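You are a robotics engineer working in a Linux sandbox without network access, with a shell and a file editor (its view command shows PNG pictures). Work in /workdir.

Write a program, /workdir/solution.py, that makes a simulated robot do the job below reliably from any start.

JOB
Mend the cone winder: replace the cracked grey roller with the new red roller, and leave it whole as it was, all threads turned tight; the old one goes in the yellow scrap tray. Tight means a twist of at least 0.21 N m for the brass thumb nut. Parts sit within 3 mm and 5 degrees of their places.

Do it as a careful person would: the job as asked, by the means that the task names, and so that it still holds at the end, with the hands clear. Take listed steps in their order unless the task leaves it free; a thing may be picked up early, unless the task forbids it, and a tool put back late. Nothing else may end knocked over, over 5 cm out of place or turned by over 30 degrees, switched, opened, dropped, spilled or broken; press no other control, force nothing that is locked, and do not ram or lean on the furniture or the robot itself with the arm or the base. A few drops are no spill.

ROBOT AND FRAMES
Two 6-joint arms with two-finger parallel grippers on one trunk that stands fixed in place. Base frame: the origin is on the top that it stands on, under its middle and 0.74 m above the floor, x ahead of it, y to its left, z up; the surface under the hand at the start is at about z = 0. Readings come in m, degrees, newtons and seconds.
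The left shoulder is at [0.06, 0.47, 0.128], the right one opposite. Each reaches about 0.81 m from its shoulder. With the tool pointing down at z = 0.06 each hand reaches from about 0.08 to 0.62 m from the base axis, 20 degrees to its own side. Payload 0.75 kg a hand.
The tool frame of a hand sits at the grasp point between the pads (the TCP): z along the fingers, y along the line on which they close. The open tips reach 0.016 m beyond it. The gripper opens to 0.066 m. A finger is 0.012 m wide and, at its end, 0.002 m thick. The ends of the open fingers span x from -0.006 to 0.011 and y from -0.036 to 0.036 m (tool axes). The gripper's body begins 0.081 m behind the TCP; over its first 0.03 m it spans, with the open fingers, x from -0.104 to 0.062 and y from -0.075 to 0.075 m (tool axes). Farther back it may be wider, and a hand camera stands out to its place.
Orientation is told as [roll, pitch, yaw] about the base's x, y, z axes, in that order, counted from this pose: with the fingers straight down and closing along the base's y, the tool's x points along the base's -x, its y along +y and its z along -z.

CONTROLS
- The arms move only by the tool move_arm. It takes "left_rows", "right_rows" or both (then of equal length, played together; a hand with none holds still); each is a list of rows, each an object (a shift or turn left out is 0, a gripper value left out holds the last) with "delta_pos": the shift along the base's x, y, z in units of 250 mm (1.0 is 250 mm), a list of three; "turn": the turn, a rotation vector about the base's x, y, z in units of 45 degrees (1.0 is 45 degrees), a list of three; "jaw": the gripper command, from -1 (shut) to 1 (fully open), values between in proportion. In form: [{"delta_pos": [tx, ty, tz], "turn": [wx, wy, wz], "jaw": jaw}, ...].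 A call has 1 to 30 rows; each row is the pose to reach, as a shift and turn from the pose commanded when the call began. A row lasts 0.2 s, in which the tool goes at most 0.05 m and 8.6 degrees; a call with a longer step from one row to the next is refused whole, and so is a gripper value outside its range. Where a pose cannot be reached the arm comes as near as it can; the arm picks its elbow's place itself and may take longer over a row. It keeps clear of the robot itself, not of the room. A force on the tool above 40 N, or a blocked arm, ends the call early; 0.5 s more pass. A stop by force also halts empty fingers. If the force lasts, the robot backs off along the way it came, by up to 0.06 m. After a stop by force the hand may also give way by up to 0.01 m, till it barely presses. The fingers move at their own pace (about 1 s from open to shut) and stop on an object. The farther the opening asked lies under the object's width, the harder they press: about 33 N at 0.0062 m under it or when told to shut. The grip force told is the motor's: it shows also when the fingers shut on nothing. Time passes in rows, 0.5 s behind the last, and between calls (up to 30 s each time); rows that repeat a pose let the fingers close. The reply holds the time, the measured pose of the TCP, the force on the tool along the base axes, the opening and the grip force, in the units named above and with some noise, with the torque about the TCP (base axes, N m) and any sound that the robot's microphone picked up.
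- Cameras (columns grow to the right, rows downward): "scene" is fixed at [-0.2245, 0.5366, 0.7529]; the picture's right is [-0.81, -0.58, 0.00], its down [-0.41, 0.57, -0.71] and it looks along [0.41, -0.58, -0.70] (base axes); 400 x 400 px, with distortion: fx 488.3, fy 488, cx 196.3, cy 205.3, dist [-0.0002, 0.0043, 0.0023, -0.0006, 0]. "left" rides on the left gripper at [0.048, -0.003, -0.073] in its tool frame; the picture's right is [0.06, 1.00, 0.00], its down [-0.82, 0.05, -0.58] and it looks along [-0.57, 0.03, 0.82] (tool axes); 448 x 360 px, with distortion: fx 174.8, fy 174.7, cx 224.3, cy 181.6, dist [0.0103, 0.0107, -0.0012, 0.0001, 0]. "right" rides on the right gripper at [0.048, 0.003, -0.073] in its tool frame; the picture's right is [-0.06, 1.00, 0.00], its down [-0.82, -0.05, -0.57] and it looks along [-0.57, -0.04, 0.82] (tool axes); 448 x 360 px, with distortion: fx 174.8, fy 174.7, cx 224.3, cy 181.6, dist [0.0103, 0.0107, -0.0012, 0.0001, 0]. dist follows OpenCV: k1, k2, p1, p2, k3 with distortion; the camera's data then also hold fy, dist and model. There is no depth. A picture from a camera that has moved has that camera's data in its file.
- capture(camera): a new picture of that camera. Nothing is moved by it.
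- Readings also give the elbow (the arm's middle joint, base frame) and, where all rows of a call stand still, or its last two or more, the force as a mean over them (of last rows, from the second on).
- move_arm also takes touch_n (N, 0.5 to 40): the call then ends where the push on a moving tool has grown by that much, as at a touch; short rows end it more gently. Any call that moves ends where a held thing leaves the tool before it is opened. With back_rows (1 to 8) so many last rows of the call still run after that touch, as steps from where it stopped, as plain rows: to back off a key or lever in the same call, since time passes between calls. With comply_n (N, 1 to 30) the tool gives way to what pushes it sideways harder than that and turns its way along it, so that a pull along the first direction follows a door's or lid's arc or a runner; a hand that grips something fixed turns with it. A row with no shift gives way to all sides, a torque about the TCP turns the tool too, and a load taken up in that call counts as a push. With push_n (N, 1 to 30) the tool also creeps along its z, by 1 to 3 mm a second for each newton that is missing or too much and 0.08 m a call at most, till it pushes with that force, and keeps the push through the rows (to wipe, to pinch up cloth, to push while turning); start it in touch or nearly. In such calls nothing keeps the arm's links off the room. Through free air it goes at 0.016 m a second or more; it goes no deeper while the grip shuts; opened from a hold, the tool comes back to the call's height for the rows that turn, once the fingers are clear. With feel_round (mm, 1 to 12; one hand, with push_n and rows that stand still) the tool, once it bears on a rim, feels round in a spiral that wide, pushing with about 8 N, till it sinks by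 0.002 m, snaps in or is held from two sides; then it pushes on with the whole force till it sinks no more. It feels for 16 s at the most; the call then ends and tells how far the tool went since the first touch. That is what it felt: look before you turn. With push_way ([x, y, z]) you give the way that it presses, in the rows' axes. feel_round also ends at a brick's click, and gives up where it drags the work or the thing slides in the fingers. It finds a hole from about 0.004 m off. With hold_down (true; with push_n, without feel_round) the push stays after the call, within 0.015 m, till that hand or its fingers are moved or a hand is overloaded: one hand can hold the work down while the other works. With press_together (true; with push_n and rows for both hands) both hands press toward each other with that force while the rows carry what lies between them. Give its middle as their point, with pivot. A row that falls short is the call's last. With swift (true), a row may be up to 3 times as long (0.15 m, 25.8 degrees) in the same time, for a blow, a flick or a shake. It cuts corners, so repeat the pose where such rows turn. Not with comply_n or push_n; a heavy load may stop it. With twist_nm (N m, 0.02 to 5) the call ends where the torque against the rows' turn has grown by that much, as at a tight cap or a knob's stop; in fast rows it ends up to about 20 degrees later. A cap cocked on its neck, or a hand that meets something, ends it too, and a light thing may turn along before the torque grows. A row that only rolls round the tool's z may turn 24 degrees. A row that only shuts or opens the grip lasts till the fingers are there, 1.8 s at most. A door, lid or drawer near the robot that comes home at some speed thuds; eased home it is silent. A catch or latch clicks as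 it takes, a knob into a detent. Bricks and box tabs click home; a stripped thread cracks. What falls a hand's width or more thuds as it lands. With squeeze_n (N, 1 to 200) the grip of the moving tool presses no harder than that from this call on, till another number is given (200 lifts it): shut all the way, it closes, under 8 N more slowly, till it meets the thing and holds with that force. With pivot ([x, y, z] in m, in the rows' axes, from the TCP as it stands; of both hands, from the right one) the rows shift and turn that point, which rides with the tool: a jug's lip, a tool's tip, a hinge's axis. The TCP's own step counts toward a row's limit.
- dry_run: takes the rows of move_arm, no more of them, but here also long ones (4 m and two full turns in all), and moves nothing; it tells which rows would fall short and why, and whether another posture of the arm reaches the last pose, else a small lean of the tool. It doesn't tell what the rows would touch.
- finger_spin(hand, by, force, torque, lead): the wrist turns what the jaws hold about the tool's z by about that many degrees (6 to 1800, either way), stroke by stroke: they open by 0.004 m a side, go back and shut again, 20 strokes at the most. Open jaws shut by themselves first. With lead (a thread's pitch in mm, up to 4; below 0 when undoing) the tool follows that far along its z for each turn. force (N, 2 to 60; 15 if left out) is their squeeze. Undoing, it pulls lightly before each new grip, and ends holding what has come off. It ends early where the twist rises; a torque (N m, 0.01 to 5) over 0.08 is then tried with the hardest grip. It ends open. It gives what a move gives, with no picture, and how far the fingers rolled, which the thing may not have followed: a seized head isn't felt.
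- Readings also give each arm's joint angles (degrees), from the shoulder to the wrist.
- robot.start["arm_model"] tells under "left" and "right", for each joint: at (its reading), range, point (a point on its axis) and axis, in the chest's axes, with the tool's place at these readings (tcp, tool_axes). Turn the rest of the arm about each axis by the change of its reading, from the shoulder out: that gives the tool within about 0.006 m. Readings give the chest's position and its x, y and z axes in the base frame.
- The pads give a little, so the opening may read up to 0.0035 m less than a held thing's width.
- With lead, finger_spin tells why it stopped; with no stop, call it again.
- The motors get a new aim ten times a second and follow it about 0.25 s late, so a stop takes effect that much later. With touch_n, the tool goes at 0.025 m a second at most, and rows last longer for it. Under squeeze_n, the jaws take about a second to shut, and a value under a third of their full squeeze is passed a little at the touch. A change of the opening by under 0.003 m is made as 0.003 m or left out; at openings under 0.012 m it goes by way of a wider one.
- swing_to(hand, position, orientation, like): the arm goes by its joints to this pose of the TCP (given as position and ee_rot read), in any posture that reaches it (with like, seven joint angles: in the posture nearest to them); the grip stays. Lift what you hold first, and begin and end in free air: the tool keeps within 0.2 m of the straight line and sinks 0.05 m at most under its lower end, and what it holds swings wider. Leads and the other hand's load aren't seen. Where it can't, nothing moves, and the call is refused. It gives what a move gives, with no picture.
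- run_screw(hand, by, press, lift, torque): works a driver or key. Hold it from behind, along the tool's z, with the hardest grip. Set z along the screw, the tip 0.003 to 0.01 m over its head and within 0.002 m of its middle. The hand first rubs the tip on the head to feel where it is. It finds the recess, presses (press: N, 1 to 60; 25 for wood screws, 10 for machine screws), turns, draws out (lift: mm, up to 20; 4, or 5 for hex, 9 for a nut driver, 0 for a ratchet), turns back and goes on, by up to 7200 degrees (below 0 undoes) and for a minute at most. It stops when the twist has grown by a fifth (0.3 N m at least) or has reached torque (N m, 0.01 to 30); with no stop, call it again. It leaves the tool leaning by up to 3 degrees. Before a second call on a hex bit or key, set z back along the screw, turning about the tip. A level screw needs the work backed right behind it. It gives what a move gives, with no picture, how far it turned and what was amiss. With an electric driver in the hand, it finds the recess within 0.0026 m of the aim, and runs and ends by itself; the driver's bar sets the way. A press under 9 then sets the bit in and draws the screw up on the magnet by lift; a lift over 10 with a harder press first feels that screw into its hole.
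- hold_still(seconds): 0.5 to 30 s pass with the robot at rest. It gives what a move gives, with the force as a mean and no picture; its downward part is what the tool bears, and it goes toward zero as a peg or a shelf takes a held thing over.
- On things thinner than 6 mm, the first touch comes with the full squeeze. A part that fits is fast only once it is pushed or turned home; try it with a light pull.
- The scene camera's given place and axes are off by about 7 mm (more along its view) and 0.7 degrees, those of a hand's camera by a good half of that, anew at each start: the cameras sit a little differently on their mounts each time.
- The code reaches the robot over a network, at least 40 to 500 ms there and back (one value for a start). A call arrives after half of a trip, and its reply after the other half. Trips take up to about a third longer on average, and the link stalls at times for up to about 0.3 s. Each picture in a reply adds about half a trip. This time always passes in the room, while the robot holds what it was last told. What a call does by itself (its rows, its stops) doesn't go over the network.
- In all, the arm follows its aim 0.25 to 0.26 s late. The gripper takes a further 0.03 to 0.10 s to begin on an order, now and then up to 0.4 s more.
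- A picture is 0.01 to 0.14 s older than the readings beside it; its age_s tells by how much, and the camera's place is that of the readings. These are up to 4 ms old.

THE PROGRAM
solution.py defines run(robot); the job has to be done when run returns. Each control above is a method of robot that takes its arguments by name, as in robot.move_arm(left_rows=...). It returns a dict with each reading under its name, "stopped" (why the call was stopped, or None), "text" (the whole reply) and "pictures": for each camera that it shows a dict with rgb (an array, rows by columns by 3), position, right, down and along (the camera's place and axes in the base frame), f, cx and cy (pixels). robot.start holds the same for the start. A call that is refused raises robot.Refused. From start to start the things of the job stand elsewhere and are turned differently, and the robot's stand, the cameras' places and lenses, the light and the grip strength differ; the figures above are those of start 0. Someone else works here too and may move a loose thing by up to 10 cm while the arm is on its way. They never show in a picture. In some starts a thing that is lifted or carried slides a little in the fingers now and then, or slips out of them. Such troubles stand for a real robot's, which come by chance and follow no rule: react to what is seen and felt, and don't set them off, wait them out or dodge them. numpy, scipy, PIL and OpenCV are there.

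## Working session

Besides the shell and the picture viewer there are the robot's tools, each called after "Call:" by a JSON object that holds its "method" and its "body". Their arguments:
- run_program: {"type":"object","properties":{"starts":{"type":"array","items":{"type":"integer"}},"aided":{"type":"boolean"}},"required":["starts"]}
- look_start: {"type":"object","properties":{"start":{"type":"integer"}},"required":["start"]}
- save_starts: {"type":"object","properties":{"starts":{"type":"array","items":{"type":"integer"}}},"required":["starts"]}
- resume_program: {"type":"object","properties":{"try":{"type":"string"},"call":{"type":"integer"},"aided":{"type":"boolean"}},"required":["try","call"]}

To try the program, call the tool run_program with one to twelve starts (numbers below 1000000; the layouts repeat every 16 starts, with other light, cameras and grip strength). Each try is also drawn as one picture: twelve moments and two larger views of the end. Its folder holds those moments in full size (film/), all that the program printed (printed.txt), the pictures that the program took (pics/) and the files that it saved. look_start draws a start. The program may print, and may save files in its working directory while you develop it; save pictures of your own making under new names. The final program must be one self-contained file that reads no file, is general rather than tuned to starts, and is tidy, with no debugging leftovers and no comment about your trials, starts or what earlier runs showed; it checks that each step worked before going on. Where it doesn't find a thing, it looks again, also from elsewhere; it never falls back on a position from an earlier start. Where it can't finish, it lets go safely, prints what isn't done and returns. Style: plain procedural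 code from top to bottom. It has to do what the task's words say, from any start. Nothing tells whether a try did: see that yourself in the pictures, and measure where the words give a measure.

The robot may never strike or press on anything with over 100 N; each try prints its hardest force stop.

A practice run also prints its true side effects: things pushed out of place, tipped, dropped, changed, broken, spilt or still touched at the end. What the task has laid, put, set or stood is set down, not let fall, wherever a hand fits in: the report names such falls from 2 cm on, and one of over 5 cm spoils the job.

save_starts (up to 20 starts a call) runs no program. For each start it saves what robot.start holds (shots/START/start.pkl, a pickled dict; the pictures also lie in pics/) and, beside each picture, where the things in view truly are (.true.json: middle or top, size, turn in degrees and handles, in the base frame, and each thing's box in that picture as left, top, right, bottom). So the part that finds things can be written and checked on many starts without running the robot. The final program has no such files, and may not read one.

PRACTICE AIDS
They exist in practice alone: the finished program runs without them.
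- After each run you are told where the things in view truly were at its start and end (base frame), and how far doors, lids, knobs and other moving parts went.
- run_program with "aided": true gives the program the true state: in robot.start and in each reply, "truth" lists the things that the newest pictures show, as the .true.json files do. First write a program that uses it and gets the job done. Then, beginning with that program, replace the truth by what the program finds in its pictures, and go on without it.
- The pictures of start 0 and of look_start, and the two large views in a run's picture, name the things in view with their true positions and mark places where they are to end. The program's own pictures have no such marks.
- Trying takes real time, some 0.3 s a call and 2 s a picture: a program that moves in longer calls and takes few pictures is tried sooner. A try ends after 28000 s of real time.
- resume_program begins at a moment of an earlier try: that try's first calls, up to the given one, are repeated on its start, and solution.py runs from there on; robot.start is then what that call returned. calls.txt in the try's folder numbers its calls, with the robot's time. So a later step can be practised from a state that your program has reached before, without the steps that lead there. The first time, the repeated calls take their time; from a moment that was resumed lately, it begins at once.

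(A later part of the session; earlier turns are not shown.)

```bash
cd /workdir && cat > dev/brief.sh <<'E'
#!/bin/bash
# brief.sh RUN from to : compact trace
awk -v a=${2:-0} -v b=${3:-99999} '$1>=a && $1<=b' /workdir/runs/$1/trace.txt | grep -v "close_in \|locate \[\| take_from_table \[\|settle True\|carried\|set_down \[\|slide True" | sed -E "s/\), \('[^]]*\], -?[0-9]+\)\]/)..]/; s/'//g; s/ +/ /g; s/\.0,/,/g; s/\.0\]/]/g" | cut -c1-${4:-170}
E
chmod +x dev/brief.sh; dev/brief.sh 034_start11
```

```text
 284 loose [(far nut, [287, -460, 3], 0)..] best [f0 0.89/48 z3, f5 0.87/45 z6, f10 0.71/40 z13, f15 0.45/13 z-8, f20 0.23/7 z6]
 287 loose [(far nut, [288, -460, 3], -1)..] best [f25 0.92/66 z3, f30 0.82/59 z7, f35 0.55/41 z12, f40 0.50/20 z2, f45 0.43/19 z9]
 290 loose [(far nut, [288, -461, 3], 0)..] best [f50 0.91/78 z3, f55 0.79/68 z6, f60 0.46/41 z9, f65 0.48/25 z8, f70 0.22/11 z3]
 301 took far nut f75 0.97/74 grip [0.2 -0.1 0.5 | -0.3 -0.7 0.2] w 25.1
 308 slide False [-0.5 0.9 -14.9 | 0.3 0.8 -0.1] w 25.1 F [15 -4 5] b 5.4 Tz 0.06
 313 loose [(far nut, [497, -612, 2], -1)..] best [f77 0.84/46 z2, f82 0.78/43 z5, f87 0.72/43 z18, f92 0.33/10 z-4, f97 0.19/6 z1]
 316 loose [(far nut, [497, -612, 4], 0)..] best [f102 0.78/57 z4, f107 0.67/49 z7, f112 0.54/42 z16, f117 0.32/12 z-10, f122 0.17/7 z4]
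 319 loose [(far nut, [497, -613, 5], 0)..] best [f127 0.91/80 z5, f132 0.77/68 z8, f137 0.46/43 z13, f142 0.46/21 z-4, f147 0.30/16 z8]
 330 lay_on_turning_spot [far nut]
 337 slide False [-0.3 -0.3 -15.9 | -0.0 0.4 -0.2] w 25.1 F [-20 14 7] b 4.6 Tz -0.17
 339 recover [far nut]
 339 park [far nut]
 342 loose [(nut on its rim, [495, -618, 7], 89)] best [f154 0.22/13 z8, f159 0.28/16 z10, f164 0.30/17 z7, f169 0.47/15 z7, f174 0.67/22 z7]
 345 loose [(nut on its rim, [495, -620, 6], 89)..] best [f179 0.32/23 z6, f184 0.33/24 z8, f189 0.26/19 z6, f194 0.86/37 z6, f199 0.81/34 z5]
 348 loose [(nut on its rim, [495, -619, 5], 89)..] best [f204 0.33/28 z0, f209 0.30/25 z2, f214 0.19/16 z7, f220 0.77/40 z5, f224 0.91/48 z5]
 358 took nut on its rim f232 0.97/34 grip [10.6 0.0 4.2 | 0.3 -40.1 -0.1] w 25.1
 358 lay_on_turning_spot [far nut]
 365 slide False [-1.6 1.2 -20.8 | 0.4 0.8 0.1] w 25.1 F [-6 5 7] b 4.2 Tz -0.16
 370 loose [(upturned nut, [496, -622, 1], 0)..] best [f235 0.91/50 z-2, f240 0.91/51 z1, f245 0.84/49 z15, f250 0.41/13 z-2, f255 0.15/5 z5]
 373 loose [(upturned nut, [496, -623, 4], 1)..] best [f260 0.69/51 z-0, f265 0.80/59 z4, f270 0.57/46 z11, f275 0.33/13 z-7, f280 0.37/17 z8]
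 376 loose [(upturned nut, [496, -624, 4], 0)..] best [f285 0.81/72 z1, f290 0.93/84 z4, f295 0.48/45 z9, f300 0.42/22 z4, f305 0.15/8 z3]
 393 took upturned nut f312 1.00/58 grip [9.4 -0.1 2.8 | 0.0 -40.5 -0] w 25.1
 393 lay_on_turning_spot [far nut]
 401 slide False [-0.6 0.4 -15.8 | 0.5 0.5 -0.2] w 25.1 F [-14 13 6] b 3.1 Tz -0.04
 406 loose [(nut on its rim, [495, -618, 9], 90)..] best [f314 0.32/18 z9, f319 0.23/13 z12, f324 0.35/20 z7, f329 0.82/27 z9, f334 0.67/22 z6]
 409 loose [(nut on its rim, [495, -617, 4], 89)] best [f339 0.28/19 z0, f344 0.29/20 z4, f349 0.37/26 z7, f354 0.27/11 z7, f359 0.81/34 z4]
 412 loose [(nut on its rim, [495, -617, 4], 89)..] best [f364 0.29/24 z-1, f369 0.33/28 z2, f374 0.33/28 z7, f380 0.67/36 z4, f384 0.79/42 z4]
 423 took nut on its rim f392 0.64/23 grip [11.3 0.0 3.5 | 0.1 -40.4 -0] w 25.1
 423 lay_on_turning_spot [far nut]
 431 slide False [-1.5 0.6 -20.9 | 0.2 0.6 -0.2] w 25.1 F [-4 4 8] b 4.6 Tz -0.05
 436 loose [(upturned nut, [496, -622, 5], 0)..] best [f395 0.93/53 z2, f400 0.96/54 z5, f405 0.83/50 z18, f410 0.16/5 z3, f415 0.21/7 z5]
 439 loose [(far nut, [496, -623, 4], 0)..] best [f420 0.78/58 z4, f425 0.70/52 z7, f430 0.60/48 z15, f435 0.12/5 z1, f440 0.17/7 z4]
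 442 loose [(far nut, [496, -624, 5], 0)..] best [f445 0.92/79 z5, f450 0.80/69 z8, f455 0.47/43 z13, f460 0.43/20 z-4, f465 0.31/17 z9]
 458 took far nut f470 0.99/77 grip [0.5 -0.2 -1.2 | 0.0 -0.7 0.1] w 25.1
 464 slide False [0.6 -0.4 -12.8 | -0.1 0.0 -0.1] w 25.1 F [ 1 1 13] b 5.9 Tz 0.05
 467 stands f473 0.17/14 [-0.6 -1.0 0.6 | 0.7 0.0 0.4]
 471 loose [(red roller, [157, -254, 5], 0)] best [f474 0.93/86 z5, f479 0.33/24 z-3, f484 0.00/0 z4, f489 0.34/22 z-3, f494 0.00/0 z4]
 474 loose [(red roller, [157, -254, 6], 1)] best [f499 0.89/89 z6, f504 0.25/21 z-3, f509 0.00/0 z5, f514 0.36/27 z-3, f519 0.00/0 z5]
 477 loose [(red roller, [158, -254, 7], 1)] best [f524 0.92/114 z7, f529 0.32/28 z-12, f534 0.00/0 z6, f539 0.38/33 z-1, f544 0.00/0 z6]
 489 took red roller f549 0.97/87 grip [-0.2 -0.2 0.1 | -0.0 -0.2 0] w 14.5
 496 slide False [0.1 1.1 -15.3 | 0.1 0.4 -0.1] w 14.5 F [16 -6 5] b 5.3 Tz -0.05
 501 loose [(red roller, [496, -612, 2], 1)] best [f551 0.93/80 z2, f556 0.25/17 z-11, f561 0.17/14 z1, f566 0.40/26 z-6, f572 0.42/28 z2]
 504 loose [(red roller, [496, -612, 3], 0)] best [f576 0.96/98 z3, f581 0.13/14 z9, f586 0.11/11 z2, f591 0.41/30 z-5, f600 0.39/30 z1]
 507 loose [(red roller, [496, -613, 4], -2)] best [f601 0.90/111 z4, f606 0.14/16 z-6, f611 0.10/13 z6, f620 0.36/27 z-19, f621 0.35/32 z1]
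 520 lay_on_turning_spot [red roller]
 526 slide False [0.9 -0.2 -16.4 | -0.2 0.5 -0] w 14.5 F [ 17 -17 4] b 7.7 Tz 0.27
 528 recover [red roller]
 528 park [red roller]
 531 loose [(lying roller, [494, -619, 16], -89)..] best [f628 0.27/26 z18, f633 0.73/59 z4, f638 0.60/45 z12, f643 0.60/47 z3, f648 0.75/62 z16]
 534 loose [(roller on its rim, [494, -619, 2], -90)..] best [f653 0.23/26 z11, f660 0.77/75 z2, f665 0.58/50 z9, f668 0.42/42 z10, f673 0.48/50 z13]
 537 loose [] best [f678 0.18/26 z11, f683 0.32/33 z12, f690 0.23/32 z8, f693 0.43/54 z2, f698 0.34/45 z8]
 540 loose [(lying roller, [495, -619, 15], -89)..] best [f703 0.29/22 z6, f708 0.61/40 z0, f713 0.57/35 z15, f718 0.60/38 z-2, f723 0.88/59 z15]
 542 loose [(roller on its rim, [494, -619, 3], -90)..] best [f728 0.28/26 z11, f733 0.77/63 z3, f738 0.57/43 z12, f743 0.52/43 z7, f748 0.63/53 z13]
 545 loose [(roller on its rim, [494, -619, 3], -90)..] best [f753 0.22/25 z10, f758 0.82/84 z3, f763 0.61/55 z8, f768 0.44/44 z2, f773 0.47/52 z12]
 548 loose [] best [f778 0.21/31 z12, f784 0.32/33 z14, f792 0.22/30 z8, f793 0.38/47 z2, f798 0.36/47 z8]
 551 loose [(roller on its rim, [496, -625, -3], -102)..] best [f803 0.28/31 z-3, f812 0.64/34 z-3, f813 0.15/10 z-2, f819 0.63/53 z1, f823 0.35/18 z-2]
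 554 loose [] best [f828 0.00/0 z0, f833 0.00/0 z0, f838 0.00/0 z0, f843 0.00/0 z0, f848 0.00/0 z0]
 556 loose [] best [f853 0.00/0 z0, f858 0.00/0 z0, f863 0.00/0 z0, f868 0.00/0 z0, f873 0.00/0 z0]
 558 loose [] best [f878 0.21/10 z-2, f883 0.35/14 z1, f888 0.00/0 z0, f894 0.55/31 z-0, f898 0.00/0 z0]
 558 XX locate: the red roller is not to be seen within reach
 558 recover [red roller]
 560 look f903 1.00/302 W [171.9 -38.2 -0.2 | 0.1 -0.0 -73]
 562 look f904 1.00/297 W [171.8 -38.1 -0.1 | 0.1 -0.0 -73]
 562 seat red roller f906 0.00/0 False
 562 park [red roller]
 566 loose [(roller on its rim, [494, -619, 3], -90)..] best [f907 0.27/28 z17, f912 0.74/63 z3, f919 0.60/47 z11, f922 0.60/52 z13, f927 0.66/58 z16]
 569 loose [(roller on its rim, [494, -619, 3], -90)..] best [f932 0.23/26 z11, f937 0.71/69 z3, f942 0.62/54 z9, f947 0.40/38 z2, f952 0.47/50 z13]
 572 loose [] best [f957 0.18/27 z11, f962 0.36/42 z-2, f969 0.23/32 z9, f972 0.46/56 z2, f977 0.34/45 z8]
 575 loose [(lying roller, [495, -619, 16], -89)..] best [f982 0.32/24 z3, f987 0.70/46 z1, f992 0.57/35 z14, f997 0.66/40 z-2, f1002 0.85/57 z16]
 577 loose [(roller on its rim, [495, -619, 3], -90)..] best [f1007 0.27/26 z14, f1012 0.79/64 z3, f1017 0.59/44 z11, f1022 0.58/47 z7, f1027 0.67/56 z12]
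 580 loose [(roller on its rim, [494, -619, 3], -90)..] best [f1032 0.22/25 z11, f1037 0.77/80 z3, f1042 0.61/56 z8, f1047 0.44/44 z1, f1052 0.47/52 z13]
 583 loose [] best [f1057 0.18/26 z11, f1063 0.35/41 z-2, f1068 0.21/29 z7, f1072 0.47/58 z2, f1077 0.45/63 z11]
 586 loose [(roller on its rim, [495, -625, -1], -102)..] best [f1082 0.31/34 z-3, f1090 0.62/33 z-1, f1096 0.59/54 z11, f1098 0.62/53 z1, f1102 0.29/14 z-0]
 589 loose [] best [f1107 0.00/0 z0, f1112 0.00/0 z0, f1117 0.00/0 z0, f1122 0.00/0 z0, f1127 0.00/0 z0]
 591 loose [] best [f1132 0.00/0 z0, f1137 0.00/0 z0, f1142 0.00/0 z0, f1147 0.00/0 z0, f1152 0.00/0 z0]
 593 loose [] best [f1157 0.20/10 z-1, f1162 0.31/11 z4, f1167 0.00/0 z0, f1175 0.59/34 z-1, f1177 0.00/0 z0]
 593 XX locate: the red roller is not to be seen within reach
```

```bash
cd /workdir && ls && wc -l src/*.py && cat mk.sh && ls runs | tail -20
```

```text
__pycache__
dev
mk.sh
mont.py
pics
runs
shots
solution.py
src
src_021
start0
   96 src/a_geom.py
  265 src/b_arm.py
  251 src/c_see.py
  156 src/d_model.py
   61 src/e_cal.py
  784 src/f_job.py
 1613 total
#!/bin/bash
cat src/[a-z]_*.py "$@" dev/hooks.py > solution.py && python3 -m py_compile solution.py
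021_start5
022_start0
022_start4
022_start7
022_start9
023_start9
024_start0
024_start10
024_start11
024_start9
025_start9
026_start9
027_start9
028_start9
029_start9
030_start9
031_start9
032_start9
033_start9
034_start11
```

```bash
cd /workdir && cat src/a_geom.py src/b_arm.py
```

```text
"""Mend the cone winder: swap the cracked grey roller for the new red one."""
from itertools import product
from types import SimpleNamespace

import cv2
import numpy as np
from scipy import ndimage
from scipy.spatial.transform import Rotation

MM = 1e-3
DEG = np.pi / 180


# ---------------------------------------------------------------- poses

def frame(rot=None, pos=(0, 0, 0)):
    pose = np.eye(4)
    if rot is not None:
        pose[:3, :3] = rot
    pose[:3, 3] = pos
    return pose


def turn(vector):
    return cv2.Rodrigues(np.array(vector, float))[0]


def shift(x, y, z):
    return frame(pos=(x, y, z))


def twist(six):
    return frame(turn(six[3:]), six[:3])


def flat(x, y, yaw=0.0, z=0.0):
    """The pose of a thing that stands upright."""
    return frame(turn([0, 0, yaw]), (x, y, z))


def down(yaw, lean=0.0):
    """The pose of a tool that points down, its tips leaning away from its camera."""
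    return frame(turn([0, 0, yaw]) @ turn([0, -lean, 0]) @ np.diag([-1.0, 1.0, -1.0]))


def inverse(pose):
    return frame(pose[:3, :3].T, -pose[:3, :3].T @ pose[:3, 3])


def apply(pose, points):
    return np.asarray(points) @ pose[:3, :3].T + pose[:3, 3]


def gap(a, b):
    """The shift and the turn from pose a to pose b, in their common axes."""
    return np.r_[b[:3, 3] - a[:3, 3], Rotation.from_matrix(b[:3, :3] @ a[:3, :3].T).as_rotvec()]


def moved(pose, six):
    return frame(turn(six[3:]) @ pose[:3, :3], pose[:3, 3] + six[:3])


def raised(pose, height):
    return shift(0, 0, height) @ pose


def yaw_of(pose):
    return np.arctan2(-pose[0, 1], pose[1, 1])


def wrap(angle, period=2 * np.pi):
    return (angle + period / 2) % period - period / 2


def squared_up(axes):
    u, _, vt = np.linalg.svd(np.array(axes, float).T)
    return u @ vt


def solve(residuals, start, sigma, mean=None, soft=None, rounds=4):
    """Robust Gauss-Newton with a Gaussian prior; gives the values and their information matrix."""
    x = np.array(start, float)
    sigma = np.asarray(sigma, float)
    mean = np.zeros(len(x)) if mean is None else mean
    for _ in range(rounds):
        r = residuals(x)
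        jac = np.array([(residuals(x + 1e-6 * e) - r) / 1e-6 for e in np.eye(len(x))]).T
        step = np.zeros(len(x))
        for _ in range(3):
            weight = np.ones(len(r)) if soft is None else 1 / (1 + ((r + jac @ step) / soft) ** 2)
            info = jac.T @ (jac * weight[:, None])
            step = -np.linalg.solve(info + np.diag(sigma ** -2), jac.T @ (weight * r) + (x - mean) / sigma ** 2)
        x += step
    return x, info


# ---------------------------------------------------------------- arms

JOINTS = [0, 1, 3, 4, 5, 6]                                     # the third reading is no joint
RUB = np.array([0.27, 0.7, 2.1, 0.08, 0.37, 0.05])              # each joint's friction, in N m
LOAD_RUB = np.array([0, 0.29, 0, 0, 0, 0])                      # and how much more per N m of weight
TRAIL = np.array([0.5, 0.39, 0.145, 0.8, 0.33, 3.0]) * DEG      # how far it trails its command per N m of that
SAG = np.array([0, 0.14, 0.07, 0, 0, 0]) * DEG                  # per N m of weight, seen by the motors
LEAST = np.array([0, 0.5, 0.2, 0, 0, 0]) * DEG                  # the heavy joints make no smaller steps
FELT = [1, 2, 4]                                                # the joints whose friction shows in the readings
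OPEN = 0.066

# An arm's calibration: camera mount (6), joint zeros (6), unread flex per N m (6).
CAL_MEAN = np.r_[np.zeros(12), np.array([0, 0.05, 0.05, 0.3, 0.3, 0]) * DEG]
CAL_SIGMA = np.r_[[4 * MM] * 3, [0.4 * DEG] * 3, [2.5 * DEG] * 6,
                  np.array([0.001, 0.04, 0.04, 0.4, 0.4, 0.001]) * DEG]


def read_pose(reply, name):
    rot = Rotation.from_euler("xyz", reply[name + "_ee_rot"], degrees=True).as_matrix()
    return frame(rot, reply[name + "_position"]) @ down(0)


def camera_pose(picture):
    return frame(squared_up([picture["right"], picture["down"], picture["along"]]), picture["position"])


def make_arm(robot, name):
    start = robot.start
    model = start["arm_model"][name]
    chest = frame(squared_up(start["chest axes"]), start["chest position"])
    axes = np.array(model["axis"])[JOINTS] @ chest[:3, :3].T
    arm = SimpleNamespace(
        robot=robot, name=name, zero=np.array(model["at"])[JOINTS] * DEG,
        axes=axes / np.linalg.norm(axes, axis=1)[:, None], points=apply(chest, np.array(model["point"])[JOINTS]),
        home=chest @ frame(squared_up(model["tool_axes"]), model["tcp"]),
        mount=inverse(read_pose(start, name)) @ camera_pose(start["pictures"][name]),
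        cal=CAL_MEAN.copy(), play=np.zeros(6), jaw=1.0, held=None, grip=None, tied=False, winder=None)
    take_reply(arm, start)
    arm.aim = aim_for(arm, arm.q, arm.play)
    return arm


def forward(arm, q):
    """The tool's pose, the Jacobian and the joints' places at these joint angles."""
    pose, axes, points = np.eye(4), [], []
    for axis, point, angle in zip(arm.axes, arm.points, q - arm.zero):
        axes.append(pose[:3, :3] @ axis)
        points.append(apply(pose, point))
        rot = turn(axis * angle)
        pose = pose @ frame(rot, point - rot @ point)
    pose = pose @ arm.home
    axes, points = np.array(axes), np.array(points)
    return pose, np.vstack([np.cross(axes, pose[:3, 3] - points).T, axes.T]), points


def backward(arm, pose, q):
    """Joint angles near q that reach the pose, or come as near as they can."""
    for _ in range(25):
        now, jac, _ = forward(arm, q)
        miss = gap(now, pose)
        if np.abs(miss).max() < 2e-5:
            break
        step = np.linalg.solve(jac.T @ jac + 1e-6 * np.eye(6), jac.T @ miss)
        q = q + step * min(1, 0.3 / np.abs(step).max())
    return q


def weight_torque(arm, q):
    pose, jac, points = forward(arm, q)
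    masses = [(2, 0.8, (points[1] + points[2]) / 2), (4, 0.9, (points[2] + points[4]) / 2),
              (6, 0.9, apply(pose, [0, 0, -0.12]))]
    torque = np.zeros(6)
    for count, mass, centre in masses:
        lever = np.cross(centre - points[:count], [0, 0, -9.81 * mass])
        torque[:count] += (jac[3:, :count].T * lever).sum(1)
    return torque


def bend(cal, torque):
    """How far the true joint angles lie from the motors' readings."""
    return cal[6:12] + cal[12:18] * torque


def true_pose(arm, q):
    return forward(arm, q + bend(arm.cal, weight_torque(arm, q)))[0]


def true_mount(arm, cal):
    return moved(arm.mount, cal[:6])


def take_reply(arm, reply):
    name = arm.name
    arm.reply = reply
    arm.q = backward(arm, read_pose(reply, name), np.array(reply[name + "_joint angles"])[JOINTS] * DEG)
    arm.pose = true_pose(arm, arm.q)
    arm.width = reply[name + "_gripper_width"]
    _, jac, points = forward(arm, arm.q)
    levers = np.cross(jac[3:].T, points[4] - points)
    arm.effort = (0.1 * weight_torque(arm, arm.q) - levers @ reply[name + "_contact_force"]
                  - jac[3:].T @ reply[name + "_ft_torque"])


def friction(arm, q):
    return RUB + LOAD_RUB * np.abs(weight_torque(arm, q))


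def support(arm):
    """The upward force on the tool that the friction of shoulder and elbow doesn't explain."""
    rub = friction(arm, arm.q)
    forces = -(arm.effort - np.clip(arm.effort, -rub, rub))[1:3] / forward(arm, arm.q)[1][2, 1:3]
    return forces[np.abs(forces).argmax()]


def aim_for(arm, q, play):
    return q + play - SAG * weight_torque(arm, q)


def joints_for(arm, pose, q):
    """The readings near q at which the tool truly has this pose."""
    offset = bend(arm.cal, weight_torque(arm, q))
    return backward(arm, pose, q + offset) - offset


def rows_for(arm, aims):
    origin = forward(arm, arm.aim)[0]
    steps = [gap(origin, forward(arm, aim)[0]) for aim in aims]
    return {arm.name + "_rows": [{"delta_pos": list(step[:3] / 0.25), "turn": list(step[3:] / (45 * DEG)),
                                  "jaw": arm.jaw} for step in steps]}


def reaches(arm, *poses):
    """Whether the arm gets through these poses with its elbow bent and without meeting the robot itself."""
    path = np.array([joints_for(arm, pose, arm.q) for pose in poses])
    return path[:, 2].min() > 45 * DEG and "short" not in arm.robot.dry_run(**rows_for(arm, path))["text"]


def send(arm, path, plays, **options):
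    """Runs a path of joint angles, each commanded that far ahead of its joint as plays tell."""
    offset = arm.aim - aim_for(arm, arm.q, arm.play)
    aims = [aim_for(arm, q, play) + offset for q, play in zip(path, plays)]
    take_reply(arm, arm.robot.move_arm(**rows_for(arm, aims), **options))
    stopped = bool(arm.reply["stopped"])
    arm.aim, arm.play = aims[-1], path[-1] + plays[-1] - arm.q
    if stopped:
        arm.play = SAG * weight_torque(arm, arm.q)
        arm.aim = arm.q
    if not arm.tied:
        band = TRAIL * friction(arm, arm.q)
        arm.play = np.clip(arm.play, -band, band)
        arm.play[FELT] = np.clip(TRAIL * arm.effort, -2 * band, 2 * band)[FELT]
        arm.aim = arm.aim + (1 if stopped else 0.2) * (aim_for(arm, arm.q, arm.play) - arm.aim)
    return not stopped


def follow(arm, poses, **options):
    """Runs through these true poses, leading each joint by its friction."""
    path, plays = [], []
    q, play = arm.q, arm.play
    for pose in poses:
        ahead = joints_for(arm, pose, q)
        band = TRAIL * friction(arm, ahead)
        play = np.clip(play + 12 * (ahead - q), -band, band)
        q = ahead
        path.append(q)
        plays.append(play)
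    return send(arm, path, plays, **options)


def travel(arm, goal, pace=0.03, **options):
    """A straight move that starts and ends gently; pace is its longest row."""
    way = gap(arm.pose, goal)
    length = max(np.linalg.norm(way[:3]) / pace, np.linalg.norm(way[3:]) / (6 * DEG))
    count = int(np.ceil(1.5 * length)) + 3
    if count > 30:
        return travel(arm, moved(arm.pose, way / 2), pace, **options) and travel(arm, goal, pace, **options)
    t = np.arange(1, count + 1) / count
    return follow(arm, [moved(arm.pose, way * u) for u in t * t * (3 - 2 * t)], **options)


def miss_at(pose, goal, point):
    """The shift and turn left from pose to goal, at a point that rides with the tool."""
    return gap(pose @ shift(*point), goal @ shift(*point))


def step_to(arm, q, pace=2 * MM, **options):
    """A short move by the joints; one that isn't to move is left slack."""
    step, band = q - arm.q, TRAIL * friction(arm, q)
    band[1:3] += np.clip(np.sign(step) * arm.play - band, 0, [0, 1.6 * DEG, 0.6 * DEG, 0, 0, 0])[1:3]
    play = np.clip(10 * step, -band, band)
    way = gap(forward(arm, arm.q + arm.play)[0], forward(arm, q + play)[0])
    count = int(np.clip(max(np.linalg.norm(way[:3]) / pace, np.linalg.norm(way[3:]) / (7.5 * DEG)) + 1, 2, 28))
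    parts = np.r_[1:count + 1, count, count] / count
    return send(arm, [arm.q + step * u for u in parts],
                [arm.play + (play - arm.play) * min(1, 2 * u) for u in parts], **options)


def nudge(arm, goal, point=(0, 0, 0), rise=None, **options):
    """Brings the point over its goal and rises by so much, if it can be without the heavy joints."""
    goal = raised(goal, 0 if rise is None else rise - miss_at(arm.pose, goal, point)[2])
    for resting in ([], [1], [1, 2])[2 if rise == 0 else 0:]:
        q, free = arm.q.copy(), np.setdiff1d(range(6), resting)
        weight = 1 / np.array([0.1 * MM, 0.1 * MM, 0.1 * MM if 2 in free else 1, 0.4 * DEG, 0.4 * DEG, 0.1 * DEG])
        for _ in range(4):
            pose, jac = true_pose(arm, q), forward(arm, q)[1]
            jac[:3] += np.cross(jac[3:].T, pose[:3, :3] @ point).T
            miss = miss_at(pose, goal, point)
            q[free] += np.linalg.lstsq(jac[:, free] * weight[:, None], miss * weight, rcond=None)[0]
        heaviest = len(resting) + 1
        if abs(q - arm.q)[heaviest] >= LEAST[heaviest] or abs(rise or 0) > 5 * MM:
            break
    return step_to(arm, q, **options)


def settle(arm, goal, point=(0, 0, 0), within=0.4 * MM, height=1.5 * MM, tries=8):
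    """Brings the point that rides with the tool onto its place at a nearby goal; False if something is in the way."""
    for left in range(tries, 0, -1):
        miss = miss_at(arm.pose, goal, point)
        coarse = (abs(miss[2]) > height or np.hypot(*miss[3:5]) > 1 * DEG) and left > 2
        if not coarse and np.hypot(*miss[:2]) < within and abs(miss[5]) < 0.6 * DEG:
            break
        if not nudge(arm, goal, point, None if coarse else 0):
            return False
    return np.linalg.norm(miss_at(arm.pose, goal, point)[:3]) < height + 3 * MM


def slide(arm, goal, point=(0, 0, 0), stride=8 * MM, force=4):
    """Goes straight up or down to the goal, keeping the point on its upright line; False if it is held back."""
    way = np.sign(miss_at(arm.pose, goal, point)[2])
    for _ in range(int(3 * abs(miss_at(arm.pose, goal, point)[2]) / stride) + 5):
        left = way * miss_at(arm.pose, goal, point)[2]
        if left < 1.2 * MM:
            return True
        if not nudge(arm, goal, point, way * left / np.ceil(left / stride)) or -way * support(arm) > force:
            return False
    return way * miss_at(arm.pose, goal, point)[2] < 3 * MM


def dip(arm, depth):
    """Lowers the tool a little by the shoulder alone, which keeps it best on its line."""
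    q = arm.q.copy()
    q[1] -= depth / forward(arm, q)[1][2, 1]
    return step_to(arm, q)


def set_jaw(arm, width, **options):
    arm.jaw = float(np.clip(2 * width / OPEN - 1, -1, 1))
    take_reply(arm, arm.robot.move_arm(**{arm.name + "_rows": [{"jaw": arm.jaw}]}, **options))


def capture(arm):
    """A picture from the hand's camera, with the arm's state at that moment."""
    picture = arm.robot.capture(camera=arm.name)["pictures"][arm.name]
    q = backward(arm, camera_pose(picture) @ inverse(arm.mount), arm.q)
    view = SimpleNamespace(picture=picture, image=picture["rgb"].astype(np.float32), q=q,
                           torque=weight_torque(arm, q), width=arm.width)
    aim_view(arm, view)
    return view


def aim_view(arm, view):
    view.tool = forward(arm, view.q + bend(arm.cal, view.torque))[0]
    view.camera = view.tool @ true_mount(arm, arm.cal)
```

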